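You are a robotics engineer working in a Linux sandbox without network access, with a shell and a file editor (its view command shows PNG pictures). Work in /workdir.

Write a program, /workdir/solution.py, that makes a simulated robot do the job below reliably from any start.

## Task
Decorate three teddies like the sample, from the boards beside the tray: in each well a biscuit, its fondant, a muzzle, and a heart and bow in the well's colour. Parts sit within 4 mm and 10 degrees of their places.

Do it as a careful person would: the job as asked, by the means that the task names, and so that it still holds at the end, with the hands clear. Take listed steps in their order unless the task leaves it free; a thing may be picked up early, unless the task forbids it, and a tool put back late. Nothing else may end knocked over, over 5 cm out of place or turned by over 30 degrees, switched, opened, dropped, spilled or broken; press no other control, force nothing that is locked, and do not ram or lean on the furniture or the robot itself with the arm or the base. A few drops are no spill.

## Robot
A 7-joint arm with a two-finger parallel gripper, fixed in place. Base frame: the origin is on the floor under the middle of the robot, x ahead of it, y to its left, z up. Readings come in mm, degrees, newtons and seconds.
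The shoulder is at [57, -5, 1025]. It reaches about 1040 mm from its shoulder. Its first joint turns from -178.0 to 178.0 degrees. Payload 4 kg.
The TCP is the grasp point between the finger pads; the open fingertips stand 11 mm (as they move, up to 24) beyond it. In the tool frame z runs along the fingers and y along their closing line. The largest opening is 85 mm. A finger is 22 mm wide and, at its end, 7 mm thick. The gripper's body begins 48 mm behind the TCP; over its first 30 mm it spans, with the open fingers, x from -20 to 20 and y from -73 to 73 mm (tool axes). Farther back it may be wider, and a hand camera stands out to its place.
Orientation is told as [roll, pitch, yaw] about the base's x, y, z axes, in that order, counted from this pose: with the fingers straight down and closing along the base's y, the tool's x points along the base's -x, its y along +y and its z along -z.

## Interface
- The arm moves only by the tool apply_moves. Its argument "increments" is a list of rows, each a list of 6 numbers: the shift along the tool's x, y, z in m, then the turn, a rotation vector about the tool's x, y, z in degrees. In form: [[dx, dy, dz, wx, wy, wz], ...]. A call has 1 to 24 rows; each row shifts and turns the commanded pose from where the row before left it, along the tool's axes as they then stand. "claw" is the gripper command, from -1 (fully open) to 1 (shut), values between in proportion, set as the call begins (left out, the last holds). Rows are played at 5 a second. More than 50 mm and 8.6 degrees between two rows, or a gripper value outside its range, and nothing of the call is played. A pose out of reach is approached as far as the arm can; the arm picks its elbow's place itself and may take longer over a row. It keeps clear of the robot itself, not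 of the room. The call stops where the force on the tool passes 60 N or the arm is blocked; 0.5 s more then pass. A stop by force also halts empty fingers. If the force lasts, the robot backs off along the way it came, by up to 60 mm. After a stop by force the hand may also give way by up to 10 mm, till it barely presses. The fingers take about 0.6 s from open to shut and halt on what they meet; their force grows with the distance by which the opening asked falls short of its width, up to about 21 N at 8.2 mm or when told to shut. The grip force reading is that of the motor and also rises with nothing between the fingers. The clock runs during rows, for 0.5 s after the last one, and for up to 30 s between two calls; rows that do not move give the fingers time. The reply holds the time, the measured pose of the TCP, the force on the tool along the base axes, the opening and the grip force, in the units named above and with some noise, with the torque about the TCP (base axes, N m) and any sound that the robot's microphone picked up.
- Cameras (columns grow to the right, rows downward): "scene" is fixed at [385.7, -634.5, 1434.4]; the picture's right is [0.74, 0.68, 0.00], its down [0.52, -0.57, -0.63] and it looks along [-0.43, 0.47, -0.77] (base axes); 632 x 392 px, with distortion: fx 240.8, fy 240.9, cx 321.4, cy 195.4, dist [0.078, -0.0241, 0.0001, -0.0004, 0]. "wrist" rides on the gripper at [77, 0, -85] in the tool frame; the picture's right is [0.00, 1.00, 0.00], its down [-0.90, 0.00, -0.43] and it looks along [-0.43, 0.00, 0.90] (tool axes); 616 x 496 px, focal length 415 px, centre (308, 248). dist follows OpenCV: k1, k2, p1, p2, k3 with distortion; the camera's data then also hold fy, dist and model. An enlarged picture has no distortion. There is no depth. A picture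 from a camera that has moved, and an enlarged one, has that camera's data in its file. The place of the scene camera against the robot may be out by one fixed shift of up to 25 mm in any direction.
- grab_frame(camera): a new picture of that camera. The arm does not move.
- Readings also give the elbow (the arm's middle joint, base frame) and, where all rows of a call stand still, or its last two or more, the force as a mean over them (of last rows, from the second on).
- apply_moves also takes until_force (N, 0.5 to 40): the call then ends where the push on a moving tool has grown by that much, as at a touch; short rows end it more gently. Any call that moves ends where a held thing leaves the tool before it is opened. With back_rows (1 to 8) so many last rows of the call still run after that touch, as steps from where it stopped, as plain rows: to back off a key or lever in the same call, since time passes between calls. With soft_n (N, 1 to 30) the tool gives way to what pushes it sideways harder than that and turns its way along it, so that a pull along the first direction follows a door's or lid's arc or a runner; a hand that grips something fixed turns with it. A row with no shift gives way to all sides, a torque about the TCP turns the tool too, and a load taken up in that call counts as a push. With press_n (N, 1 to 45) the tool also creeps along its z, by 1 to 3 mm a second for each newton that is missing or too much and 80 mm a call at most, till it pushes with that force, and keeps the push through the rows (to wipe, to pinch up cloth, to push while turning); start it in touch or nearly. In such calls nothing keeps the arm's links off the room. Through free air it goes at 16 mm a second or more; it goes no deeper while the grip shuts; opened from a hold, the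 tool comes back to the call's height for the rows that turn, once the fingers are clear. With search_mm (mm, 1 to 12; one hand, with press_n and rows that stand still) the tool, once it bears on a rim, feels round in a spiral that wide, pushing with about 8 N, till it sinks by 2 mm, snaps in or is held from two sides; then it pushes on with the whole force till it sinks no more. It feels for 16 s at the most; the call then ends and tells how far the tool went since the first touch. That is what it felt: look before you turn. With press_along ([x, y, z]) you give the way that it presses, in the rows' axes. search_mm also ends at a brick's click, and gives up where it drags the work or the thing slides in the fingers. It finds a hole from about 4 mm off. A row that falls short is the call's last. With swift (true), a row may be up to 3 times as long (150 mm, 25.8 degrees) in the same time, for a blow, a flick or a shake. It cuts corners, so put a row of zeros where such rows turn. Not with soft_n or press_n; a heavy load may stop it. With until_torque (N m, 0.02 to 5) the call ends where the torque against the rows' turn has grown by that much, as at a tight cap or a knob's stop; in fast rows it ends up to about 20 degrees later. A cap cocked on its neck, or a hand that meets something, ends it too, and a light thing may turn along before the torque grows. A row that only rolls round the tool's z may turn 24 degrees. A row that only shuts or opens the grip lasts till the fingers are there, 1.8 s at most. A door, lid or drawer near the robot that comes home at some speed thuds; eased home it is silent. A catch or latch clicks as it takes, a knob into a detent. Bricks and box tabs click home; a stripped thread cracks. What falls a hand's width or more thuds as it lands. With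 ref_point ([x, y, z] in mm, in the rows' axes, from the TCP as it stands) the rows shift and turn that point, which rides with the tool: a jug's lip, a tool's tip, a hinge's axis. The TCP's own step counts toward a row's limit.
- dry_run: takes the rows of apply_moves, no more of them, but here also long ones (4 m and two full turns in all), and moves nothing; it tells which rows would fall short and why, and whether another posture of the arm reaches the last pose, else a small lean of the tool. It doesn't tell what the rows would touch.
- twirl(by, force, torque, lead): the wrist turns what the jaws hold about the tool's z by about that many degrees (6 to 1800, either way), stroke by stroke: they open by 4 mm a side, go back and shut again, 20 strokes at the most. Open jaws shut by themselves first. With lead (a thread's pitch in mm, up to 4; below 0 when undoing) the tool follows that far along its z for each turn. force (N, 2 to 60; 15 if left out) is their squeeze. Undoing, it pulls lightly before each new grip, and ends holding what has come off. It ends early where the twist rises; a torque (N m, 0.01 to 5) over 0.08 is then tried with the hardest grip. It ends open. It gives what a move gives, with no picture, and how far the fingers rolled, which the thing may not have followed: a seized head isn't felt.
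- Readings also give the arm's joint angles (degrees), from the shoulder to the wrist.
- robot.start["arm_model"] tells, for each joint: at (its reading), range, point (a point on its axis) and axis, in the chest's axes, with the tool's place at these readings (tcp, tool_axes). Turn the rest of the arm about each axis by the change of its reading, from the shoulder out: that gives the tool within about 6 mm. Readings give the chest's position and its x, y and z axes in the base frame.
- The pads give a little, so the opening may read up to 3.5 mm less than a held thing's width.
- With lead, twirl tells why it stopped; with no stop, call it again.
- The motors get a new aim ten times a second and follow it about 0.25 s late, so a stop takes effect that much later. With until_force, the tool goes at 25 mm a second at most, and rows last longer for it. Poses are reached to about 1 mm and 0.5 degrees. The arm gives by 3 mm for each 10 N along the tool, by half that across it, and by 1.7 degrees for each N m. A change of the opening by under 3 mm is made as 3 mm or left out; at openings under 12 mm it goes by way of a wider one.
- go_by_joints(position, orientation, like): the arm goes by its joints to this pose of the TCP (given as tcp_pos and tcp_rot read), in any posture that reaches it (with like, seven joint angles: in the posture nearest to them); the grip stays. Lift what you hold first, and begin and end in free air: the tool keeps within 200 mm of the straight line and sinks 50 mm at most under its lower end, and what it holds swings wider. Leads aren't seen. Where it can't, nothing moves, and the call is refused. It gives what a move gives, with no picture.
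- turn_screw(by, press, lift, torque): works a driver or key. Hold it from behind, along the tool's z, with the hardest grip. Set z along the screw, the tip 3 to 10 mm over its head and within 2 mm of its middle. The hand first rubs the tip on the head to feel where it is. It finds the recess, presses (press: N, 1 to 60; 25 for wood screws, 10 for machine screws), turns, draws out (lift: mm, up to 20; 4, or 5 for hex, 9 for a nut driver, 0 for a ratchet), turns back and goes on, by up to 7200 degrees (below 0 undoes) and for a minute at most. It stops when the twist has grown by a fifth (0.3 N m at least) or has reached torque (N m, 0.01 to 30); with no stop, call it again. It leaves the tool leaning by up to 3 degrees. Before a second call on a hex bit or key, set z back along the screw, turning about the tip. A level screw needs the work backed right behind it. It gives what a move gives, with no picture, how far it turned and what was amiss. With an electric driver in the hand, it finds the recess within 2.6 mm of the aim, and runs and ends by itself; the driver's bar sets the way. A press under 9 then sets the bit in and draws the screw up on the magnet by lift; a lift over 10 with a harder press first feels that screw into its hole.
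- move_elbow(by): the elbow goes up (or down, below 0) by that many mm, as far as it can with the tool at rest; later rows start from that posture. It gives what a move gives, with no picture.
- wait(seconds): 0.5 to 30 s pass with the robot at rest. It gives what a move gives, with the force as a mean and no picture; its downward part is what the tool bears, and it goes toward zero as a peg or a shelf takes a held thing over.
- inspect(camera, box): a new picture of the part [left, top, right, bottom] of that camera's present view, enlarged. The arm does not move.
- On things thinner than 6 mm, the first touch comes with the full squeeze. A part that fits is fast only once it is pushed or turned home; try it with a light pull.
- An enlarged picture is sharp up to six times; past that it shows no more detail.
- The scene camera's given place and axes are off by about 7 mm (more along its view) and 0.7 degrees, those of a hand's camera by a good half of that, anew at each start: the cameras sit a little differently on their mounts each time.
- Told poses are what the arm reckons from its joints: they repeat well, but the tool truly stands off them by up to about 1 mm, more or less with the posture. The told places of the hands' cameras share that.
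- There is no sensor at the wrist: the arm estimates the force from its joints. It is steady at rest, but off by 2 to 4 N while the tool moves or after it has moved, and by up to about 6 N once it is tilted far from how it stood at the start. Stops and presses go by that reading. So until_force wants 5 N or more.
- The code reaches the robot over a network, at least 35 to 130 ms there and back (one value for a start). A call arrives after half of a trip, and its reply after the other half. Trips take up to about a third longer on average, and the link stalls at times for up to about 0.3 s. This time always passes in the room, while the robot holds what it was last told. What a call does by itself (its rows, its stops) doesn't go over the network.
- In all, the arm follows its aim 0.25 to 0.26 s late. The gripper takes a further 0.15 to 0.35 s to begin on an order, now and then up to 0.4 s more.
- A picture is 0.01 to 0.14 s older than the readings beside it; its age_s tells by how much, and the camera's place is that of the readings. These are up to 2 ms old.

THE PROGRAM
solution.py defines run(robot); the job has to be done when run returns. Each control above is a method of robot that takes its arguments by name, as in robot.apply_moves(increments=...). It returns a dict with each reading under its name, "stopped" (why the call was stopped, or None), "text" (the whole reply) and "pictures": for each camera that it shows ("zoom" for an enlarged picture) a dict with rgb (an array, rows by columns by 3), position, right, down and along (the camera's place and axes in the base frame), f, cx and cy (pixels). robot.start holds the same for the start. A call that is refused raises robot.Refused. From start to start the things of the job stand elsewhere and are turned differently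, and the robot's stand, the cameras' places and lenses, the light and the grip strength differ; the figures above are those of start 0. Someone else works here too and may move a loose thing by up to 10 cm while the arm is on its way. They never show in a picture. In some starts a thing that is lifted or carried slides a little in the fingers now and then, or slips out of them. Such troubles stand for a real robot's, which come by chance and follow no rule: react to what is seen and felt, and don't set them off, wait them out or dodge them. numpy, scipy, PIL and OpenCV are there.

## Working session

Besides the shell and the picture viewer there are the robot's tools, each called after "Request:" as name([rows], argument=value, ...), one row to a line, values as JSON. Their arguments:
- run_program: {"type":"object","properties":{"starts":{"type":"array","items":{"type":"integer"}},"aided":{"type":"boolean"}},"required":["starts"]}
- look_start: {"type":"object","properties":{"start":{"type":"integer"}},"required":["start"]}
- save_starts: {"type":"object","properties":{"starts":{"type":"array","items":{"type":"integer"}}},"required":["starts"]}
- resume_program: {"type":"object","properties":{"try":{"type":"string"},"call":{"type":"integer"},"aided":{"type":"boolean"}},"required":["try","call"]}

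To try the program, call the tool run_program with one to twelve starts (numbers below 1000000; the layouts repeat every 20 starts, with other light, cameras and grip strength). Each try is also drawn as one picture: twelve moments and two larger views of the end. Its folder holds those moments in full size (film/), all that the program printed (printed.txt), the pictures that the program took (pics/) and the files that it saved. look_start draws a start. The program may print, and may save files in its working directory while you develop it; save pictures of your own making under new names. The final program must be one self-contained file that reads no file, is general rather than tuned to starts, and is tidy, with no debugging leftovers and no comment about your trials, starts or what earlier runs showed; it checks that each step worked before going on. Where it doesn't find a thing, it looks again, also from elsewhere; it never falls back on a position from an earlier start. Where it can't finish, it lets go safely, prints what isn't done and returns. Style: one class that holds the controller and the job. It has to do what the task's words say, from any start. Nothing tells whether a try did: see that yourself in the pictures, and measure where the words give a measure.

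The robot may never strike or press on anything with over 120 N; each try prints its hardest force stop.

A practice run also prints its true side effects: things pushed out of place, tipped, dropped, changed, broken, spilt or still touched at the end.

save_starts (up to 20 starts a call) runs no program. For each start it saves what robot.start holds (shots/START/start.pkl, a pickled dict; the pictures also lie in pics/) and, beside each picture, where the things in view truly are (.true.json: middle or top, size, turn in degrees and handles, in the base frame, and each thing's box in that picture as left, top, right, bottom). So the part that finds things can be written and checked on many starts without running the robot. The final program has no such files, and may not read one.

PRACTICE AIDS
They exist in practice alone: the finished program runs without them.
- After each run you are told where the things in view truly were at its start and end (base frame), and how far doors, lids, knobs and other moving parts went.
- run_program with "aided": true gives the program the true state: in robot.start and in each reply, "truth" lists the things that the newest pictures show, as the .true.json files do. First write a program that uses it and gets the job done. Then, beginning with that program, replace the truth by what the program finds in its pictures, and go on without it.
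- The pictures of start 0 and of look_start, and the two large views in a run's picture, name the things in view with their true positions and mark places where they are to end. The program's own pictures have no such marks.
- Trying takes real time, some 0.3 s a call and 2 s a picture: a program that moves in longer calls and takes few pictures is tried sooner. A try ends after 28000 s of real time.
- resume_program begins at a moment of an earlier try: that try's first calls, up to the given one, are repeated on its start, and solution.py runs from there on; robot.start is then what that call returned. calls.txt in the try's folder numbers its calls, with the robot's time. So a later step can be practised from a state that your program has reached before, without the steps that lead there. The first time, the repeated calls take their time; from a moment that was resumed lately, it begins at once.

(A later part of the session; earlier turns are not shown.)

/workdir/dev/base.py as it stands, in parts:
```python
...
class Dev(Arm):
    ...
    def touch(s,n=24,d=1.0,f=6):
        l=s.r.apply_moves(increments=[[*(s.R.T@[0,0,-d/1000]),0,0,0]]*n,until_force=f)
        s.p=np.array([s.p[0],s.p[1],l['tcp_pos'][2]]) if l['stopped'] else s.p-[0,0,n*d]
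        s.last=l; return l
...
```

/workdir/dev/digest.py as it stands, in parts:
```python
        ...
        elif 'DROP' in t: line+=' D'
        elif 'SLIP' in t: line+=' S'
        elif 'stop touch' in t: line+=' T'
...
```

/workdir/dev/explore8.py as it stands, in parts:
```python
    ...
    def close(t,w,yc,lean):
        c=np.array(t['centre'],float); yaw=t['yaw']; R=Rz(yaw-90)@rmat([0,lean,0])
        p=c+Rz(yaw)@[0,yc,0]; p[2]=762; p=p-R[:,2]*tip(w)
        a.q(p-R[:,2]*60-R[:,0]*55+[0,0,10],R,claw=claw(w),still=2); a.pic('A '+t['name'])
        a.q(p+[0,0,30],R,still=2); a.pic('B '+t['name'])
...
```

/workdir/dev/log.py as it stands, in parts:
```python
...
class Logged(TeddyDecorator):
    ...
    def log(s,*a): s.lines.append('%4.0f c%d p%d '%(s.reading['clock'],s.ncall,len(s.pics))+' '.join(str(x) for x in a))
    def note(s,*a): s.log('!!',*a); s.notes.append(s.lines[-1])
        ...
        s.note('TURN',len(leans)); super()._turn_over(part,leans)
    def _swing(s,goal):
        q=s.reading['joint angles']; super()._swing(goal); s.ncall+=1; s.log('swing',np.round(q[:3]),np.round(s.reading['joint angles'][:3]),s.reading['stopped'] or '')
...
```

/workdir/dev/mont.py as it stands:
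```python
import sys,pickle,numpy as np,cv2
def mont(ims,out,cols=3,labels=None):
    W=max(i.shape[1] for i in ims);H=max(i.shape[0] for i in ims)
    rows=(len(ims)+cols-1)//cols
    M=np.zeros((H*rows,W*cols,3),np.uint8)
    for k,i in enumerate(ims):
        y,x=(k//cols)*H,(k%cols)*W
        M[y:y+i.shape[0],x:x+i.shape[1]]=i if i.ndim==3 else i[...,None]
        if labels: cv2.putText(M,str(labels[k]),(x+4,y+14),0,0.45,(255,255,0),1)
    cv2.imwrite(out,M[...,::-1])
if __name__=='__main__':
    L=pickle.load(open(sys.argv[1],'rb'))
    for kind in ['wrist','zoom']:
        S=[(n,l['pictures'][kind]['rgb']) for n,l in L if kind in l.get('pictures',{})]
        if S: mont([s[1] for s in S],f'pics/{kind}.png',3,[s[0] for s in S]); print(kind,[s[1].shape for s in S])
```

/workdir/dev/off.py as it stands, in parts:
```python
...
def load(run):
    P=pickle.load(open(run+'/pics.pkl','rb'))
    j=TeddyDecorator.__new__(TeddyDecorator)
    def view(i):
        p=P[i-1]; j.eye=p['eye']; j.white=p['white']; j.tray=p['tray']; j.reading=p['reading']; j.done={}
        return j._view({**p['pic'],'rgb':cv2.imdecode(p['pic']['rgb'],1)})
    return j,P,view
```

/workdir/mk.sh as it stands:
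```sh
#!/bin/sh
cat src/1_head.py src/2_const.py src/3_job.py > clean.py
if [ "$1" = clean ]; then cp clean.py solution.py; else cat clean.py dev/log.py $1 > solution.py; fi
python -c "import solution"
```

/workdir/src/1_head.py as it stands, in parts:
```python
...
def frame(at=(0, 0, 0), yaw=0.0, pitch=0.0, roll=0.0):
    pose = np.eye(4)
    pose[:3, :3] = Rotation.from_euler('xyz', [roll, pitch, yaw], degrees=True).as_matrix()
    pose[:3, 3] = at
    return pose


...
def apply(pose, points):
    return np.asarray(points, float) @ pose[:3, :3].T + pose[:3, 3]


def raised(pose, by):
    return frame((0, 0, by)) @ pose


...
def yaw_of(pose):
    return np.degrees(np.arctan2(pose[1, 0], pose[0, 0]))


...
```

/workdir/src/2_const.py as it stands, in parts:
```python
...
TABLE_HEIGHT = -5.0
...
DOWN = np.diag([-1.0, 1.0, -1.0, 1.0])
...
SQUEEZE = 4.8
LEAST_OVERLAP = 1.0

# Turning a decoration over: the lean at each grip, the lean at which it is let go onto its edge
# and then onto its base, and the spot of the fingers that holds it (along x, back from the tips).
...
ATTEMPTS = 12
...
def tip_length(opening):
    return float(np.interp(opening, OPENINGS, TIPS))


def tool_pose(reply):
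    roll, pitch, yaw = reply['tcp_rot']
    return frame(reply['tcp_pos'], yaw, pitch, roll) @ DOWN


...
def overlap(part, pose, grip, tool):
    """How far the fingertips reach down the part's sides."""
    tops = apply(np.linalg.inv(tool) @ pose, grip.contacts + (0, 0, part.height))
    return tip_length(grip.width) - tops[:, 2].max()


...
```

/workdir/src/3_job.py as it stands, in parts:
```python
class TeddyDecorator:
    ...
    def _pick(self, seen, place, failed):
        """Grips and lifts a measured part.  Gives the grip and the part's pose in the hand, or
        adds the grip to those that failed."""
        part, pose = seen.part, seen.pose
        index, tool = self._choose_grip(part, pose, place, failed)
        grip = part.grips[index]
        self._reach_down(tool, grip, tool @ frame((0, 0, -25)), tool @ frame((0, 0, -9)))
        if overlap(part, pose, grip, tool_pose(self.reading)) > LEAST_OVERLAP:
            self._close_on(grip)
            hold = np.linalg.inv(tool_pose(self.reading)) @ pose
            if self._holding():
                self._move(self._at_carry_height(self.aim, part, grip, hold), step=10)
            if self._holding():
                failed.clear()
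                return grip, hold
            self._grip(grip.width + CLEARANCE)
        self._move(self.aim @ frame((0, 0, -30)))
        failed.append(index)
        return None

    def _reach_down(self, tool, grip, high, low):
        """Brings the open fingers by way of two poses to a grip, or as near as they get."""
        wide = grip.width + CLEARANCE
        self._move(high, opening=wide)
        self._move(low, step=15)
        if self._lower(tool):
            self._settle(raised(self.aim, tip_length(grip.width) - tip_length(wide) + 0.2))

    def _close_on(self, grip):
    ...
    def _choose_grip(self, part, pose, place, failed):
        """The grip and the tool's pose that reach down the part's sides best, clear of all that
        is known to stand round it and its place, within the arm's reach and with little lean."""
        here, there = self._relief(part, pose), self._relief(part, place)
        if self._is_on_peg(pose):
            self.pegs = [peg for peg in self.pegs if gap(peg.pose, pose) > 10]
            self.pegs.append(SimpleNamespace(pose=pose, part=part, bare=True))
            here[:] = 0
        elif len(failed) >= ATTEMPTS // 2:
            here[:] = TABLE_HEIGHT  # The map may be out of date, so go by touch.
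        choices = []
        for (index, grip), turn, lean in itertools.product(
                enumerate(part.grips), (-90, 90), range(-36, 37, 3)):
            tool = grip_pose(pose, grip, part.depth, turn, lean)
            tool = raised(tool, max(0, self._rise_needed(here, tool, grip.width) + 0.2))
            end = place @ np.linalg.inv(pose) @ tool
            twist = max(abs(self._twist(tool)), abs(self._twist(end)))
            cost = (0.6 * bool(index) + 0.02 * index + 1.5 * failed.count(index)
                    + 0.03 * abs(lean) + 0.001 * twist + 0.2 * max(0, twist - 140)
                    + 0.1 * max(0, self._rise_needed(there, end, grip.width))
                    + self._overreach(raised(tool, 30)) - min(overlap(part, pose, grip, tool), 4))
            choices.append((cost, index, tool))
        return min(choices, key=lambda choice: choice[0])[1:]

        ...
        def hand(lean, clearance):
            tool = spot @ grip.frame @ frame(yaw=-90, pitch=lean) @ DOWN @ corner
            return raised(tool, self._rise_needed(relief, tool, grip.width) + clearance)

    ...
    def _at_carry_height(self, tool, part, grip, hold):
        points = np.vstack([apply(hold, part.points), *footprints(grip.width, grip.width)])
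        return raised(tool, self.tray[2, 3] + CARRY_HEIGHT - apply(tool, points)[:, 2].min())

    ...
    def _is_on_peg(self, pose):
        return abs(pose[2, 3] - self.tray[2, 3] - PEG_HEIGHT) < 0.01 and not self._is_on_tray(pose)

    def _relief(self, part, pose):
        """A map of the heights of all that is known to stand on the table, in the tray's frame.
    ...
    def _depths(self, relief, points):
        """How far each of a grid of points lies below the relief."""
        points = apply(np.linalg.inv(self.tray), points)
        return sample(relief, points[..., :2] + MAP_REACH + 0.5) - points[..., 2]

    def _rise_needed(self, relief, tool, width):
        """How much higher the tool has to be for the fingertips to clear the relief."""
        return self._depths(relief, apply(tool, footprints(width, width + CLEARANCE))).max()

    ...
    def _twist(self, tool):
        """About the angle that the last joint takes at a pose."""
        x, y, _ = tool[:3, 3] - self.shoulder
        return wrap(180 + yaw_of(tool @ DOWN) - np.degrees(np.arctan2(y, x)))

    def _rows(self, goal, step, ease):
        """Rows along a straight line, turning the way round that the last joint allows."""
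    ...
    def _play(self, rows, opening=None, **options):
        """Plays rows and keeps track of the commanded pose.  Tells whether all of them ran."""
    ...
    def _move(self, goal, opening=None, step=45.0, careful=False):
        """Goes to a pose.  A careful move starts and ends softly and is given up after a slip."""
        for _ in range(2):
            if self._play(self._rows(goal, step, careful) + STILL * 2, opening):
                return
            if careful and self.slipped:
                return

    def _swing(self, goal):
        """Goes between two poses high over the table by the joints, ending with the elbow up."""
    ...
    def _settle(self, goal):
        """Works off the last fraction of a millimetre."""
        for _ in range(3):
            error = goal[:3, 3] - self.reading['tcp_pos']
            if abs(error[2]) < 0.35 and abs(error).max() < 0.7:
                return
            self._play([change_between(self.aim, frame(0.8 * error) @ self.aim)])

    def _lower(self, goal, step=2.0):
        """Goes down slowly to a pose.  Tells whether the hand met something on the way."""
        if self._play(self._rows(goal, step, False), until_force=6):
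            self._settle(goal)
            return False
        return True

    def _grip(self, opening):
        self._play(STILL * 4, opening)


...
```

```bash
cd /workdir && ./mk.sh clean && python dev/digest.py runs/027_start117 runs/027_start120 runs/027_start122 | cut -c1-520
```

```text
== runs/027_start117
2 biscuit: D p19(4,t0) =0.7/0
1 biscuit: D p27(0,t0) g2/5.0 =0.8/0
0 biscuit: g1/4.9 D p35(0,t8) g0/3.8 S p38(-7,t10) g3/5.0 =0.5/0
0 fondant: D p46(6,t0) g0/2.8 =0.4/0
1 fondant: D p54(6,t0) g0/2.8 S x !tray7.8 ?p56(6,t0) g1/6.0 =0.8/0(5,t5) p64(5,t5) g0/3.8 x p67(5,t5) g5/4.2 =0.3/0(5,t5) p73(5,t5) g0/3.8 =0.4/0(5,t5) p79(5,t5) =0.8/0(5,t5) p85(5,t5) g0/3.7 =1.4/1(5,t5) p91(5,t5) g0/3.8 =0.9/0(5,t4) p97(5,t4) g0/3.5 =0.4/0(5,t4) p103(5,t4) g3/5.0 =0.6/0(5,t4) p109(5,t4) g3/4.6 =1.1/0(5,t4) !FAIL
2 fondant: p115(5,t4) g0/3.4 D p118(7,t3) =0.7/0(5,t5) p124(5,t5) g0/3.6 =1.9/-1(5,t5) p130(5,t5) g0/3.5 =2.2/-2(5,t4) p136(5,t4) g2/4.9 =1.3/0(5,t4) p142(5,t4) g2/5.1 =0.4/-1(5,t4) p148(5,t4) g0/3.6 =0.6/0(5,t4) p154(5,t4) g0/3.7 =0.8/0
1 fondant: !FAIL
2 muzzle: D p177(-1,t24)~t0 g8/3.5 =2.7/0 p185(9,t0) =0.5/0
0 muzzle: D p195(0,t180)down U2 p201(-5,t0) =0.5/0
0 heart: D p211(-5,t0) =0.6/0
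2 heart: D p221(0,t0) =0.2/-1
0 bow: D p231(0,t0) g5/0.2 T x p234(0,t0) g5/2.1 =1.0/0 ?p241(9,t0) p244(9,t0)~t26 =1.5/0
2 bow: D p254(0,t0) =0.5/0
1 fondant: !FAIL
1 fondant: !FAIL
1 fondant: !FAIL
1 fondant: !FAIL
== runs/027_start120
2 biscuit: D p19(-5,t7) g2/5.0 =1.3/0
1 biscuit: g0/3.7 D p27(-2,t12) g0/3.7 =0.4/0
0 biscuit: g4/4.0 D p35(0,t14) g2/5.0 =0.9/0
0 fondant: D p43(6,t0) g5/6.0 =0.7/0
1 fondant: D p51(-1,t12) g3/6.0 =1.2/0
2 fondant: D p59(0,t0) g3/2.3 S x p62(0,t0)~t5 g3/-1.6 x p65(0,t0)~t5 g0/-4.2 x p68(0,t0)~t5 g3/-2.1 x p71(0,t0)~t5 g2/-5.1 x p74(0,t0)~t5 g5/-5.2 x p77(0,t0)~t5 g1/4.5 T x p80(0,t0)~t5 g4/3.8 T x p83(0,t0)~t4 T x p86(0,t0)~t4 g1/4.2 T x p89(0,t0)~t5 g5/3.6 x !FAIL
2 fondant: p92(0,t0)~t4 g3/-1.6 x p95(0,t0)~t5 g3/-1.7 x p98(0,t0)~t4 g0/-5.5 x p101(0,t0)~t4 g3/-1.8 x p104(0,t0)~t5 g0/-4.8 x p107(0,t0)~t4 g5/-5.3 x p110(0,t0)~t4 g1/4.1 T x p113(0,t0)~t4 g4/3.8 T x p116(0,t0)~t4 g2/3.1 x p119(0,t0)~t5 g1/4.3 T x p122(0,t0)~t5 g4/3.3 T x p125(0,t0)~t5 g2/3.3 x !FAIL
1 muzzle: D p133(0,t0) g17/3.1 =0.1/0
0 muzzle: D p143(0,t180)down g4/4.2 x p146(0,t180)down g5/4.7 U2 p152(-5,t0) =1.6/0
0 heart: D p163(0,t180)down U2 p169(-5,t0) =0.6/0
1 heart: ?p173(0,t0) p177(0,t0) g4/4.7 T x p180(0,t0) g4/5.0 T x p183(0,t0) g4/4.2 T x p186(0,t0) g0/0.4 T x p189(0,t0) g8/0.9 D p198(6,t0)edge g0/-0.7 x p200(6,t0)edge g1/-0.1 x p202(6,t0)edge g2/-0.7 x p204(6,t0)edge g0/-0.7 x p206(6,t0)edge g1/-0.4 x p208(6,t0)edge g2/-0.7 x p212(6,t0) g4/5.5 x !FAIL
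0 bow: ?p220(0,t0) p224(0,t0) g4/5.0 T x p227(0,t0) g1/4.2 D p232(0,t0) g4/4.9 T x p235(0,t0) g1/4.3 T x p238(0,t0) g5/4.1 T x p241(0,t0) g4/4.7 T x p244(0,t0) g0/1.8 T x p247(0,t0) g1/3.8 T x p250(0,t0) g2/5.0 T x p253(0,t0) g3/5.0 =0.9/0
1 bow: ?p257(0,t0) p261(0,t0) g1/4.6 D ?p265(6,t90) ?p266(6,t90) p267(6,t90)edge U1 p273()down U2 p279(-5,t0) =0.8/0
2 fondant: p288(0,t0)~t5 g0/-0.5 T x p291(0,t0)~t5 g0/-0.6 x p294(0,t0)~t5 g2/-2.4 x p297(0,t0)~t5 g2/-2.1 x p300(0,t0)~t5 g4/-5.2 x p303(0,t0)~t5 g2/-2.3 x p306(0,t0)~t5 g1/4.2 T x p309(0,t0)~t5 g1/4.0 T x p312(0,t0)~t5 g3/2.8 x p315(0,t0)~t5 T x p318(0,t0)~t5 g5/1.7 T x p321(0,t0)~t5 g1/3.6 T x !FAIL
2 fondant: p324(0,t0)~t5 g0/0.3 T x p327(0,t0)~t5 g0/0.7 T x p330(0,t0)~t5 g0/0.4 T x p333(0,t0)~t5 g2/-2.2 x p336(0,t0)~t6 g4/-2.9 x p339(0,t0)~t5 g0/0.9 x p342(0,t0)~t5 g1/4.1 T x p345(0,t0)~t5 g1/4.1 T x p348(0,t0)~t5 g5/1.7 T x p351(0,t0)~t5 g2/3.1 T x p354(0,t0)~t5 g3/1.3 x p357(0,t0)~t5 g1/4.2 T x !FAIL
2 fondant: p364(0,t0)~t6 g0/0.9 S =1.8/0
2 muzzle: D p374(0,t180)down U2 p380(-5,t0) =1.0/0
2 heart: ?p384(0,t0) p388(0,t0) g4/4.4 T x p391(0,t0) g4/4.4 T x p394(0,t0) g4/4.3 T x p397(0,t0) g0/0.2 T x p400(0,t0) g8/1.3 T x p403(0,t0) g4/4.3 T x p406(0,t0) g7/5.5 T x p409(0,t0) g6/5.5 T x p412(0,t0) g3/5.5 D p418(0,t0) g0/-2.7 x p421(0,t0) g3/-2.5 x p424(0,t0) g1/-2.8 x !FAIL
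2 heart: ?p432(0,t0) p438(0,t0) g0/-1.8 x p441(0,t0) g3/-2.0 x p444(0,t0) g1/-2.2 x p447(0,t0) g2/-2.5 x p450(0,t0) g4/-2.0 x p453(0,t0) g7/-2.1 x p456(0,t0) g8/5.5 =0.5/-1
2 bow: D p466(0,t90)edge g0/-3.2 x p468(0,t90)edge g1/-3.2 x p470(0,t90)edge g2/-3.2 x p472(0,t90)edge g0/-3.2 x p474(0,t90)edge g1/-3.2 x p476(0,t90)edge g2/-3.2 x p478(0,t90)edge U1 p484(-5,t0) =0.4/0
== runs/027_start122
2 biscuit: D p19(-6,t8) S x p22(-5,t7) g1/4.9 =0.1/0
1 biscuit: D p30(4,t0) =0.7/0
0 biscuit: D p38(0,t11) =0.3/1
0 fondant: D p46(0,t9) g5/4.2 =0.4/0
1 fondant: D p54(0,t0) g0/3.0 =0.3/0
2 fondant: D p62(0,t9) =1.2/1
2 muzzle: D p72(-5,t180)down U2 p78(-5,t0) =0.5/0
1 muzzle: D p88(0,t180)down U2 p94(-5,t0) =0.3/0
0 muzzle: D p103(-8,t90)edge T U1 p109(-5,t180)down U2 p115(-5,t0) =0.8/0
0 heart: D ?p130(9,t0) p131(9,t0)edge g0/1.8 x ?p139(9,t0) p142(9,t0) g6/4.3 =0.5/-2
2 heart: D p152(-1,t22)~t0 g2/-0.5 x p155(-1,t22)~t0 g1/-0.3 x p158(-1,t22)~t0 g6/-0.2 x p161(-1,t22)~t0 g5/-1.0 x p164(-1,t22)~t0 g10/-0.9 x p167(-1,t22)~t0 g9/-1.4 x p170(-1,t22)~t0 T x p173(-1,t22)~t0 g4/5.5 T x p176(-1,t21)~t0 g8/5.5 T x p179(-1,t21)~t0 g7/5.5 T x p182(-1,t21)~t0 g3/5.5 T x !FAIL
1 heart: D p189(9,t0)edge g0/-0.7 x p191(9,t0)edge g2/1.0 x p196(9,t0) g4/4.3 =0.4/-4
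2 heart: p202(-1,t19)~t0 g4/-1.1 x p205(-1,t19)~t0 g1/-1.3 x p208(-1,t19)~t0 g2/-0.4 x p211(-1,t19)~t0 g5/-1.3 x p214(-1,t19)~t0 g6/-1.5 x p217(-1,t19)~t0 g9/-1.2 x p220(-1,t19)~t0 T x p223(-1,t19)~t0 g8/5.5 T x p226(-1,t19)~t0 g7/5.5 T x p229(-1,t19)~t0 g3/5.5 T x p232(-1,t19)~t0 g11/5.5 T x p235(-1,t19)~t0 g10/5.5 T x !FAIL
0 bow: D !reopen0mu0fo0he !FAIL
0 heart: ?p255(9,t0) p256(9,t0)edge g0/1.7 T x p258(9,t0)edge g1/-0.7 x p263(9,t0) g4/4.3 =0.5/0
0 bow: p268(0,t0) g3/1.2 x p271(0,t0) g3/0.8 x p274(0,t0) g3/1.2 x p277(0,t0) g0/-3.7 x p280(0,t0) g3/1.0 x p283(0,t0) g2/-4.1 x p286(0,t0) g4/5.0 T x p289(0,t0) g1/5.0 T x p292(0,t0) g5/5.0 T x p295(0,t0) T x p298(0,t0) g2/5.0 T x p301(0,t0) g4/5.0 T x !FAIL
2 bow: D !reopen2fo2mu !FAIL
2 fondant: p309(6,t0) g0/2.8 S x !tray1.6 p312(6,t0)
1 bow: D ?p325(0,t0) p328(9,t0) g3/3.9 !tray2.3 =0.7/0 !reopen1mu !reopen2mu
2 heart: p350(-1,t16)~t0 g1/0.7 x p355(0,t15)~t0 g0/-1.5 x p358(0,t15)~t0 g4/-1.6 x p361(0,t15)~t0 g2/-1.1 x p364(0,t15)~t0 g8/-1.5 x p367(0,t15)~t0 g6/-1.2 x p370(0,t15)~t0 g7/5.5 T x p373(0,t15)~t0 g3/5.5 T x p376(0,t15)~t0 g5/5.5 T x p379(0,t15)~t0 g10/5.5 T x p382(0,t15)~t0 g11/5.5 x !tray4.2 p385(0,t0) g9/5.5 T x !FAIL
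2 heart: p387(0,t0)edge g0/3.7 x p389(0,t0)edge g2/3.5 x p391(0,t0)edge g1/3.3 x p393(0,t0)edge g0/3.3 x p395(0,t0)edge g2/3.5 x p397(0,t0)edge g1/3.3 x p399(0,t0)edge U1 !reopen2bo2fo2mu !FAIL
2 bow: ?p411(0,t0) p420(-5,t0) =1.5/1
0 bow: p425(0,t0) g3/1.1 x p428(0,t0) g3/0.4 x p431(0,t0) g3/1.4 x p434(0,t0) g0/-3.8 x p437(0,t0) g3/1.6 x p440(0,t0) g5/-3.0 x p443(0,t0) g2/5.0 T x p446(0,t0) g4/5.0 T x p449(0,t0) g1/5.0 T x p452(0,t0) T x p455(0,t0) g2/5.0 T x p458(0,t0) g4/5.0 T x !FAIL
0 bow: p461(0,t0) g3/1.7 x p464(0,t0) g3/3.7 =0.7/0 !reopen1he1mu1bo1fo
2 heart: p485(0,t0) g7/0.7 x p489(0,t0)~t17 g0/-0.8 x p492(0,t0) g3/-0.9 x p495(0,t0) g11/-2.1 x p498(0,t0) g7/0.4 x p501(0,t0) g1/-3.5 x p504(0,t0) g4/5.5 T x p507(0,t0) g6/5.5 T x p510(0,t0)~t16 g8/5.5 T x p514(0,t0) g2/5.5 T x p517(0,t0) g5/5.5 T x p520(0,t0) g10/5.5 T x !FAIL
2 heart: p524(0,t0) g7/-0.8 x p527(0,t0)~t16 g0/-0.5 x p530(0,t0)~t16 g4/0.1 x p533(0,t0) g3/0.2 x p537(0,t0) g11/-1.9 x p540(0,t0) g7/-1.2 x p543(0,t0) g6/5.5 T x p546(0,t0) g8/5.5 T x ?p554(0,t0) p556(0,t0)~t16 g1/4.2 T x p560(0,t0) g2/5.5 T x p563(0,t0) g5/5.5 T x p566(0,t0) g10/5.5 T x !FAIL
1 bow: p569(9,t0) g0/3.8 =0.6/0 !reopen1he1mu !reopen2bo2fo2mu
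```

```bash
cd /workdir && python - <<'E'
import pickle,sys,cv2,numpy as np
sys.path.insert(0,'dev')
from mont import mont
ims=[];lab=[]
for run,idx in (('117',(53,55,63)),('120',(58,61,176)),('122',(151,267,308))):
    P=pickle.load(open(f'runs/027_start{run}/pics.pkl','rb'))
    for i in idx:
        ims.append((255*(cv2.imdecode(P[i-1]['pic']['rgb'],1)/255)**.75).astype(np.uint8)); lab.append(f'{run} {i}')
mont(ims,'pics/a.png',3,lab)
E
awk '{p=substr($3,2)+0} p>=54 && p<=56' runs/027_start117/log.txt | cut -c1-170; awk '{p=substr($3,2)+0} p>=59 && p<=59' runs/027_start120/log.txt | cut -c1-170;  awk '{p=substr($3,2)+0} p>=309 && p<=309' runs/027_start122/log.txt | cut -c1-170
```

```text
 288 c196 p54   locate fondant (513.4 449.5 761.5 y-45.0 t0.0) m 0.98 dots 4
 288 c196 p54  measure fondant None (513.4 449.5 761.3 y-45.0 t0.0) true(514 449 z761-764 y-45 t0)  sh1.00
 288 c196 p54   choose 0 tilt 0 overlap 2.8 twist 0
 295 c200 p54 !! stop SLIP [519.8, 455.5, 786.6] 35.6
 295 c200 p54   grip ask 35.5 w 35.6 F 0.3 overlap -0.2
 298 c202 p54 !!  pick failed fondant true(507 454 z759-766 y-46 t3)
 300 c204 p55 scan [520. 455.] [(777, 214), (419, 546)] true(507 454 z759-766 y-46 t3)
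 302 c206 p56 !! tray moved 7.8 (473.6 479.9 755.3 y-48.0 t0.0) true(474 479 z750-759 y-48 t0)
 302 c206 p56 !!  measure fondant None None true(419 546 z761-764 y-48 t0)  
 337 c226 p59   locate fondant (707.9 284.3 755.3 y-50.1 t0.0) m 0.99 dots 4
 337 c226 p59  measure fondant None (707.9 284.3 755.3 y-50.1 t0.0) true(707 284 z755-758 y-50 t0)  sh1.00
 337 c226 p59   choose 3 tilt 3 overlap 2.3 twist -73
 346 c230 p59 !! stop SLIP [718.6, 272.3, 775.2] 54.2
 346 c230 p59   grip ask 53.4 w 54.2 F 0.2 overlap 2.1
 349 c232 p59 !!  pick failed fondant true(708 284 z755-758 y-50 t0)
1680 c1297 p309   locate fondant (517.9 244.8 761.3 y-54.2 t0.0) m 0.96 dots 4
1680 c1297 p309  measure fondant None (517.9 244.8 761.5 y-54.2 t0.0) true(517 245 z761-764 y-54 t0)  sh0.99
1680 c1297 p309   choose 0 tilt 0 overlap 2.8 twist 8
1689 c1304 p309   grip ask 35.5 w 36.7 F 3.3 overlap -0.2
1690 c1305 p309 !! stop SLIP [523.3, 249.7, 797.4] 34.8
1694 c1308 p309 !!  pick failed fondant true(517 245 z761-764 y-57 t0)
```

View /workdir/pics/a.png

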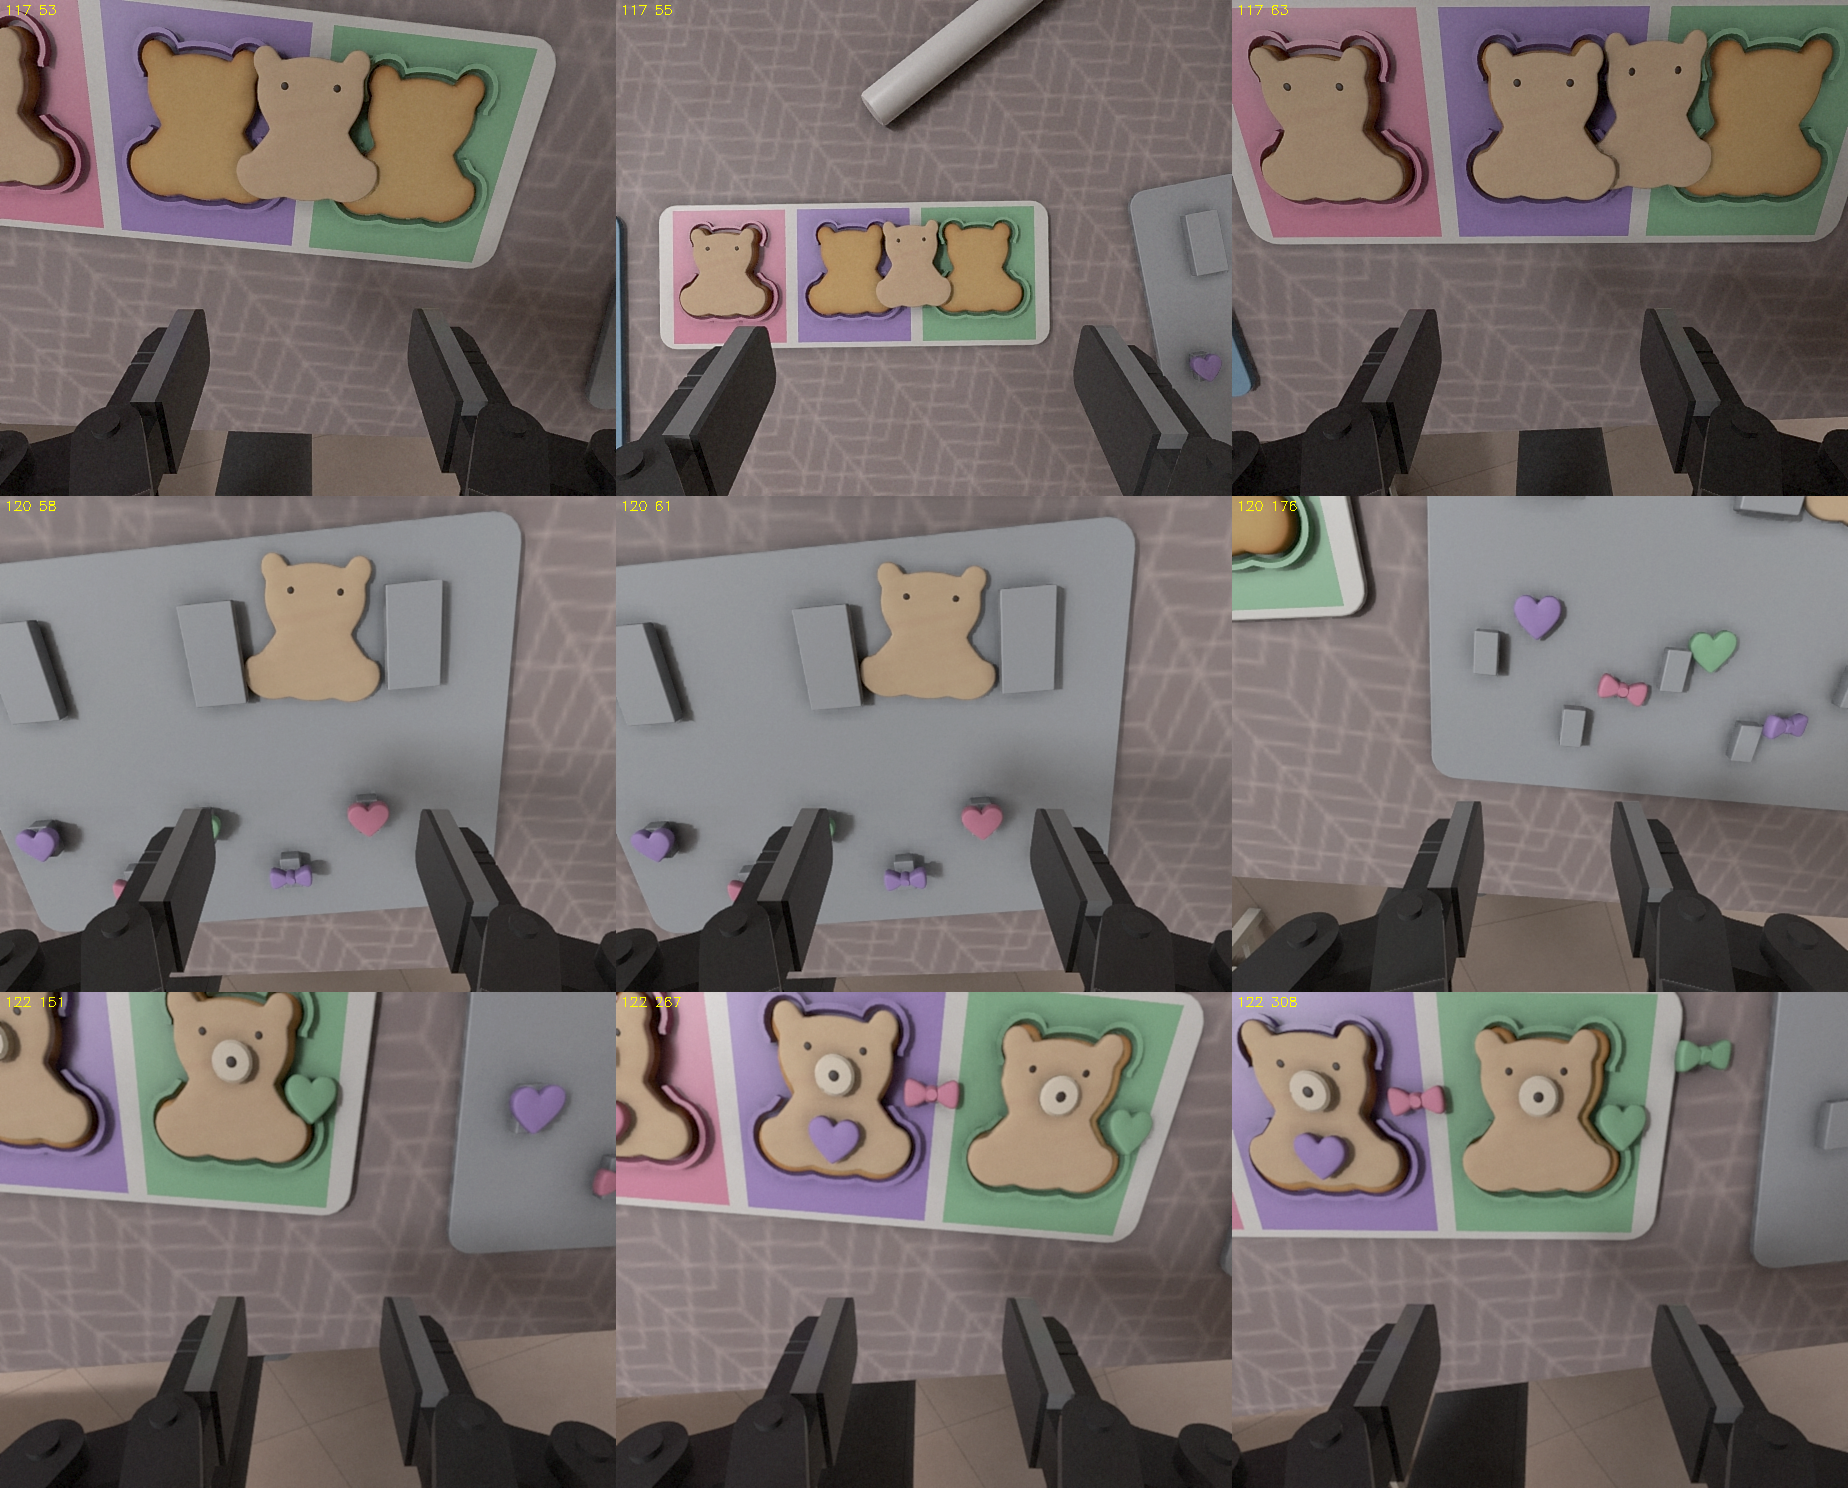

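```bash
cd /workdir && python - <<'E'
p='src/3_job.py'; s=open(p).read()
def rep(a,b,n=1):
    global s
    assert s.count(a)==n,(a,s.count(a)); s=s.replace(a,b)
rep('''        elif len(failed) >= ATTEMPTS // 2:
            here[:] = TABLE_HEIGHT  # The map may be out of date, so go by touch.
''','')
rep('''            tool = raised(tool, max(0, self._rise_needed(here, tool, grip.width) + 0.2))
''','''            margin = tip_margin(grip.width, grip.width - SQUEEZE)
            tool = raised(tool, max(0, self._rise_needed(here, tool, grip.width) + margin))
''')
rep('''            self._settle(raised(self.aim, tip_length(grip.width) - tip_length(wide) + 0.2))
''','''            self._settle(raised(self.aim, tip_margin(wide, grip.width - SQUEEZE)))
''')
rep('''        """Grips and lifts a measured part.  Gives the grip and the part's pose in the hand, or
        adds the grip to those that failed."""
        part, pose = seen.part, seen.pose
        index, tool = self._choose_grip(part, pose, place, failed)
        grip = part.grips[index]
''','''        """Grips and lifts a measured part, and gives the grip and the part's pose in the hand.
        Else it adds the grip to those that failed, or frees a part that is hemmed in."""
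        part, pose = seen.part, seen.pose
        index, tool = self._choose_grip(part, pose, place, failed)
        grip = part.grips[index]
        hemmed_in = len(failed) > 2 or overlap(part, pose, grip, tool) < LEAST_OVERLAP + 0.5
        if hemmed_in and not self._is_on_peg(pose):
            self._drag(part, pose)
            failed.clear()
            return None
''')
rep('''    def _reach_down(self''','''    def _drag(self, part, pose):
        """Draws a part towards open ground under a light press of the shut fingertips."""
        relief = self._relief(part, pose)
        rings = apply(pose, part.points + np.multiply.outer((0, 5), part.normals))

        def crowding(way):
            shifts = np.outer(np.linspace(0.2, 1, 5), DRAG * way[:3, 1])
            return sum(self._depths(relief, rings + shift).clip(0).mean() for shift in shifts)

        top = apply(pose, (0, 0, part.height)) + (0, 0, tip_length(0))
        way = min((frame(top, yaw) for yaw in range(0, 360, 15)), key=crowding)
        tool = min((way @ frame((0, 4, 0), turn) @ DOWN for turn in (0, 180)),
                   key=lambda tool: abs(self._twist(tool)))
        self._move(raised(tool, 30), opening=0)
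        self._move(raised(tool, 6), step=15)
        if self._lower(raised(tool, -6), step=1):
            self._move(raised(self.aim, -1))
            self._play(self._rows(frame(DRAG * way[:3, 1]) @ self.aim, 3, False), until_force=8)
        self._move(raised(self.aim, 30), step=15)

    def _reach_down(self''')
open(p,'w').write(s)
p='src/2_const.py'; s=open(p).read()
rep('''def tool_pose(reply):''','''def tip_margin(wide, narrow):
    """The room to leave under the fingertips, which reach farther as they close."""
    return tip_length(narrow) - tip_length(wide) + 0.5


def tool_pose(reply):''')
rep("LEAST_OVERLAP = 1.0\n","LEAST_OVERLAP = 1.0\nDRAG = 25.0\n")
open(p,'w').write(s)
p='dev/log.py'; s=open(p).read()
rep("    def _swing(s,goal):","    def _drag(s,part,pose):\n        s.note('DRAG'); super()._drag(part,pose)\n    def _swing(s,goal):")
open(p,'w').write(s)
p='dev/digest.py'; s=open(p).read()
rep("        elif 'SLIP' in t","        elif 'DRAG' in t: line+=' DRAG'\n        elif 'SLIP' in t")
open(p,'w').write(s)
E
cat > dev/nasty.py <<'E'
class X(Logged):
    """Lets go of some parts once over a tight spot."""
    dropped=None
    def _fill(s,well,part):
        if s.dropped is None: s.dropped=set(); s.rng=np.random.default_rng(int(time.time()))
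        s.key=(well,part.name); super()._fill(well,part)
    def _put(s,seen,place,grip,hold):
        part=seen.part; r=s.rng; well=s.key[0]
        if s.key in s.dropped or part.name=='biscuit' or (part.large and well==0) or (not part.large and r.random()<0.35):
            s.dropped.add(s.key); return super()._put(seen,place,grip,hold)
        s.dropped.add(s.key); sg=r.choice([-1,1])
        if part.large: spot=s.tray@frame((43+r.uniform(-6,6),r.uniform(-5,10),0)) if r.random()<.5 else seen.pose@frame((-41+r.uniform(-3,3),r.uniform(-10,10),0))
        elif r.random()<0.75: spot=s.tray@frame(((well-1)*86+sg*r.uniform(24,43),r.uniform(-12,15),0),r.uniform(-20,20))
        else: spot=seen.pose@frame((sg*r.uniform(12,18),r.uniform(-8,8),0))
        spot=frame(spot[:3,3],yaw_of(spot))
        s._move(s._at_carry_height(spot@np.linalg.inv(hold),part,grip,hold),step=25,careful=True)
        s._grip(grip.width+8); s.note('DROP',s.key); return False
Logged=X
E
./mk.sh dev/nasty.py
```

```text
(no output)
```

Request:
run_program(starts=[117,122,124,125], aided=true)

```text
start 117: the program ran to its end; ended at 2274 s after 1707 calls; force stops 0; side effects: td fondant1 broken; picture: runs/028_start117/film.png
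truly, at the start (base frame, mm): teddy tray middle [480.0, 474.0, 754.0], turned -48.0 degrees; bare teddy biscuit middle [229.0, 755.0, 765.0], turned -48.0 degrees; fondant teddy cover middle [649.0, 315.0, 764.0], turned -38.0 degrees; sugar muzzle middle [212.0, 629.0, 764.0], turned -48.0 degrees; tummy heart middle [711.0, 163.0, 764.0], turned -38.0 degrees; sugar bow middle [598.0, 213.0, 765.0], turned -38.0 degrees; bare teddy biscuit middle [284.0, 694.0, 765.0], turned -48.0 degrees; fondant teddy cover middle [714.0, 264.0, 764.0], turned -38.0 degrees; sugar muzzle middle [242.0, 596.0, 764.0], turned -48.0 degrees; tummy heart middle [584.0, 261.0, 764.0], turned -38.0 degrees; bare teddy biscuit middle [339.0, 634.0, 765.0], turned -48.0 degrees; fondant teddy cover middle [778.0, 214.0, 764.0], turned -38.0 degrees; sugar muzzle middle [273.0, 562.0, 764.0], turned -48.0 degrees; tummy heart middle [647.0, 212.0, 764.0], turned -38.0 degrees; sugar bow middle [724.0, 114.0, 764.0], turned -38.0 degrees; drying board middle [682.0, 223.0, 756.0], turned -38.0 degrees
truly, at the end (base frame, mm): teddy tray middle [461.0, 476.0, 754.0], turned -47.0 degrees; bare teddy biscuit middle [405.0, 542.0, 758.0], turned -47.0 degrees; fondant teddy cover middle [405.0, 543.0, 763.0], turned -48.0 degrees; sugar muzzle middle [469.0, 484.0, 767.0], turned -61.0 degrees; tummy heart middle [394.0, 531.0, 767.0], turned -47.0 degrees; sugar bow middle [421.0, 557.0, 767.0], turned -45.0 degrees; bare teddy biscuit middle [463.0, 479.0, 758.0], turned -48.0 degrees; fondant teddy cover middle [463.0, 480.0, 763.0], turned -48.0 degrees; sugar muzzle middle [409.0, 546.0, 767.0], turned 148.0 degrees; tummy heart middle [452.0, 468.0, 767.0], turned -48.0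 degrees; sugar bow middle [482.0, 495.0, 767.0], turned -46.0 degrees; bare teddy biscuit middle [522.0, 415.0, 758.0], turned -47.0 degrees; fondant teddy cover middle [523.0, 417.0, 763.0], turned -46.0 degrees; sugar muzzle middle [526.0, 422.0, 767.0], turned 154.0 degrees; tummy heart middle [510.0, 405.0, 767.0], turned -48.0 degrees; sugar bow middle [539.0, 432.0, 767.0], turned -45.0 degrees
truly, parts that move: pink gift box lid turns from 0 (shut) to 125 (open) degrees: -0 at the start, -0 to -0 on the way, -0 at the end; kitchen scale tare button slides from 0 (shut) to 2 (open) mm: -0 at the start, -0 to -0 on the way, -0 at the end
All three teddies are decorated.
worst [2.2 2.  0. ] 
cpu 145 pics 418 notes 87 slips 4

start 122: the program ran to its end; ended at 944 s after 675 calls; force stops 0; side effects: none; picture: runs/028_start122/film.png
truly, at the start (base frame, mm): teddy tray middle [465.0, 310.0, 754.0], turned -55.0 degrees; bare teddy biscuit middle [203.0, 612.0, 765.0], turned -39.0 degrees; fondant teddy cover middle [654.0, 192.0, 764.0], turned -47.0 degrees; sugar muzzle middle [205.0, 485.0, 764.0], turned -39.0 degrees; tummy heart middle [692.0, 33.0, 764.0], turned -47.0 degrees; sugar bow middle [588.0, 99.0, 765.0], turned -47.0 degrees; bare teddy biscuit middle [266.0, 560.0, 765.0], turned -39.0 degrees; fondant teddy cover middle [711.0, 133.0, 764.0], turned -47.0 degrees; sugar muzzle middle [240.0, 456.0, 764.0], turned -39.0 degrees; tummy heart middle [582.0, 149.0, 764.0], turned -47.0 degrees; sugar bow middle [643.0, 41.0, 765.0], turned -47.0 degrees; bare teddy biscuit middle [330.0, 508.0, 765.0], turned -39.0 degrees; fondant teddy cover middle [767.0, 73.0, 764.0], turned -47.0 degrees; sugar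 muzzle middle [275.0, 428.0, 764.0], turned -39.0 degrees; tummy heart middle [637.0, 91.0, 764.0], turned -47.0 degrees; sugar bow middle [698.0, -17.0, 764.0], turned -47.0 degrees
truly, at the end (base frame, mm): teddy tray middle [465.0, 310.0, 754.0], turned -55.0 degrees; bare teddy biscuit middle [419.0, 382.0, 758.0], turned -55.0 degrees; fondant teddy cover middle [419.0, 382.0, 763.0], turned -56.0 degrees; sugar muzzle middle [424.0, 386.0, 767.0], turned -40.0 degrees; tummy heart middle [406.0, 373.0, 767.0], turned -55.0 degrees; sugar bow middle [437.0, 395.0, 767.0], turned -54.0 degrees; bare teddy biscuit middle [468.0, 311.0, 758.0], turned -54.0 degrees; fondant teddy cover middle [469.0, 312.0, 763.0], turned -54.0 degrees; sugar muzzle middle [475.0, 316.0, 767.0], turned 2.0 degrees; tummy heart middle [456.0, 304.0, 767.0], turned -57.0 degrees; sugar bow middle [487.0, 325.0, 767.0], turned -54.0 degrees; bare teddy biscuit middle [518.0, 242.0, 758.0], turned -54.0 degrees; fondant teddy cover middle [519.0, 243.0, 763.0], turned -54.0 degrees; sugar muzzle middle [525.0, 247.0, 767.0], turned -39.0 degrees; tummy heart middle [505.0, 233.0, 767.0], turned -55.0 degrees; sugar bow middle [537.0, 256.0, 767.0], turned -55.0 degrees
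All three teddies are decorated.
worst [2. 2. 0.] 
cpu 58 pics 164 notes 29 slips 2

start 124: the program ran to its end; ended at 1132 s after 835 calls; force stops 1, the hardest at 60 N; side effects: none; picture: runs/028_start124/film.png
truly, at the start (base frame, mm): teddy tray middle [407.0, 411.0, 754.0], turned -35.0 degrees; bare teddy biscuit middle [148.0, 677.0, 765.0], turned -42.0 degrees; fondant teddy cover middle [594.0, 261.0, 764.0], turned -45.0 degrees; sugar muzzle middle [143.0, 550.0, 764.0], turned -42.0 degrees; tummy heart middle [637.0, 102.0, 764.0], turned -45.0 degrees; sugar bow middle [531.0, 166.0, 765.0], turned -45.0 degrees; bare teddy biscuit middle [209.0, 622.0, 765.0], turned -42.0 degrees; fondant teddy cover middle [652.0, 203.0, 764.0], turned -45.0 degrees; sugar muzzle middle [176.0, 520.0, 764.0], turned -42.0 degrees; tummy heart middle [524.0, 215.0, 764.0], turned -45.0 degrees; sugar bow middle [587.0, 109.0, 765.0], turned -45.0 degrees; bare teddy biscuit middle [269.0, 566.0, 765.0], turned -42.0 degrees; fondant teddy cover middle [710.0, 145.0, 764.0], turned -45.0 degrees; sugar muzzle middle [210.0, 490.0, 764.0], turned -42.0 degrees; tummy heart middle [580.0, 159.0, 764.0], turned -45.0 degrees; sugar bow middle [644.0, 53.0, 764.0], turned -45.0 degrees
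truly, at the end (base frame, mm): teddy tray middle [371.0, 370.0, 754.0], turned -34.0 degrees; bare teddy biscuit middle [371.0, 374.0, 758.0], turned -35.0 degrees; fondant teddy cover middle [301.0, 422.0, 763.0], turned -35.0 degrees; sugar muzzle middle [305.0, 428.0, 767.0], turned -73.0 degrees; tummy heart middle [293.0, 409.0, 767.0], turned -33.0 degrees; sugar bow middle [315.0, 441.0, 767.0], turned -34.0 degrees; bare teddy biscuit middle [443.0, 325.0, 758.0], turned -34.0 degrees; fondant teddy cover middle [374.0, 377.0, 763.0], turned -36.0 degrees; sugar muzzle middle [378.0, 379.0, 767.0], turned -64.0 degrees; tummy heart middle [365.0, 361.0, 767.0], turned -36.0 degrees; sugar bow middle [386.0, 393.0, 767.0], turned -34.0 degrees; bare teddy biscuit middle [301.0, 422.0, 758.0], turned -35.0 degrees; fondant teddy cover middle [444.0, 326.0, 763.0], turned -35.0 degrees; sugar muzzle middle [448.0, 330.0, 767.0], turned -45.0 degrees; tummy heart middle [434.0, 312.0, 767.0], turned -36.0 degrees; sugar bow middle [456.0, 344.0, 767.0], turned -34.0 degrees
truly, parts that move: pink gift box lid turns from 0 (shut) to 125 (open) degrees: -0 at the start, -0 to -0 on the way, -0 at the end; kitchen scale tare button slides from 0 (shut) to 2 (open) mm: -0 at the start, -0 to -0 on the way, -0 at the end
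All three teddies are decorated.
worst [3.8 2.  1. ] fon1 3.8/2/1
cpu 78 pics 218 notes 78 slips 1

start 125: the program ran to its end; ended at 1180 s after 805 calls; force stops 0; side effects: none; picture: runs/028_start125/film.png
truly, at the start (base frame, mm): teddy tray middle [536.0, 328.0, 754.0], turned -48.0 degrees; bare teddy biscuit middle [299.0, 609.0, 765.0], turned -49.0 degrees; fondant teddy cover middle [700.0, 189.0, 764.0], turned -37.0 degrees; sugar muzzle middle [279.0, 484.0, 764.0], turned -49.0 degrees; tummy heart middle [764.0, 38.0, 764.0], turned -37.0 degrees; sugar bow middle [650.0, 86.0, 765.0], turned -37.0 degrees; bare teddy biscuit middle [353.0, 547.0, 765.0], turned -49.0 degrees; fondant teddy cover middle [766.0, 140.0, 764.0], turned -37.0 degrees; sugar muzzle middle [308.0, 450.0, 764.0], turned -49.0 degrees; tummy heart middle [636.0, 134.0, 764.0], turned -37.0 degrees; sugar bow middle [714.0, 38.0, 765.0], turned -37.0 degrees; bare teddy biscuit middle [406.0, 485.0, 765.0], turned -49.0 degrees; fondant teddy cover middle [831.0, 90.0, 764.0], turned -37.0 degrees; sugar muzzle middle [338.0, 416.0, 764.0], turned -49.0 degrees; tummy heart middle [700.0, 86.0, 764.0], turned -37.0 degrees; sugar bow middle [778.0, -10.0, 764.0], turned -37.0 degrees
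truly, at the end (base frame, mm): teddy tray middle [529.0, 330.0, 754.0], turned -50.0 degrees; bare teddy biscuit middle [477.0, 398.0, 758.0], turned -50.0 degrees; fondant teddy cover middle [477.0, 398.0, 763.0], turned -50.0 degrees; sugar muzzle middle [481.0, 402.0, 767.0], turned 4.0 degrees; tummy heart middle [466.0, 388.0, 767.0], turned -51.0 degrees; sugar bow middle [494.0, 413.0, 767.0], turned -50.0 degrees; bare teddy biscuit middle [533.0, 333.0, 758.0], turned -50.0 degrees; fondant teddy cover middle [532.0, 332.0, 763.0], turned -49.0 degrees; sugar muzzle middle [537.0, 336.0, 767.0], turned -64.0 degrees; tummy heart middle [520.0, 322.0, 767.0], turned -50.0 degrees; sugar bow middle [550.0, 346.0, 767.0], turned -55.0 degrees; bare teddy biscuit middle [586.0, 267.0, 758.0], turned -52.0 degrees; fondant teddy cover middle [586.0, 267.0, 763.0], turned -53.0 degrees; sugar muzzle middle [592.0, 271.0, 767.0], turned -54.0 degrees; tummy heart middle [573.0, 258.0, 767.0], turned -55.0 degrees; sugar bow middle [604.0, 280.0, 767.0], turned -49.0 degrees
truly, parts that move: pink gift box lid turns from 0 (shut) to 125 (open) degrees: -0 at the start, -0 to -0 on the way, -0 at the end; kitchen scale tare button slides from 0 (shut) to 2 (open) mm: -0 at the start, -0 to -0 on the way, -0 at the end
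All three teddies are decorated.
worst [2.8 5.  0. ] hea2 2.8/5/0
cpu 68 pics 187 notes 76 slips 0
```

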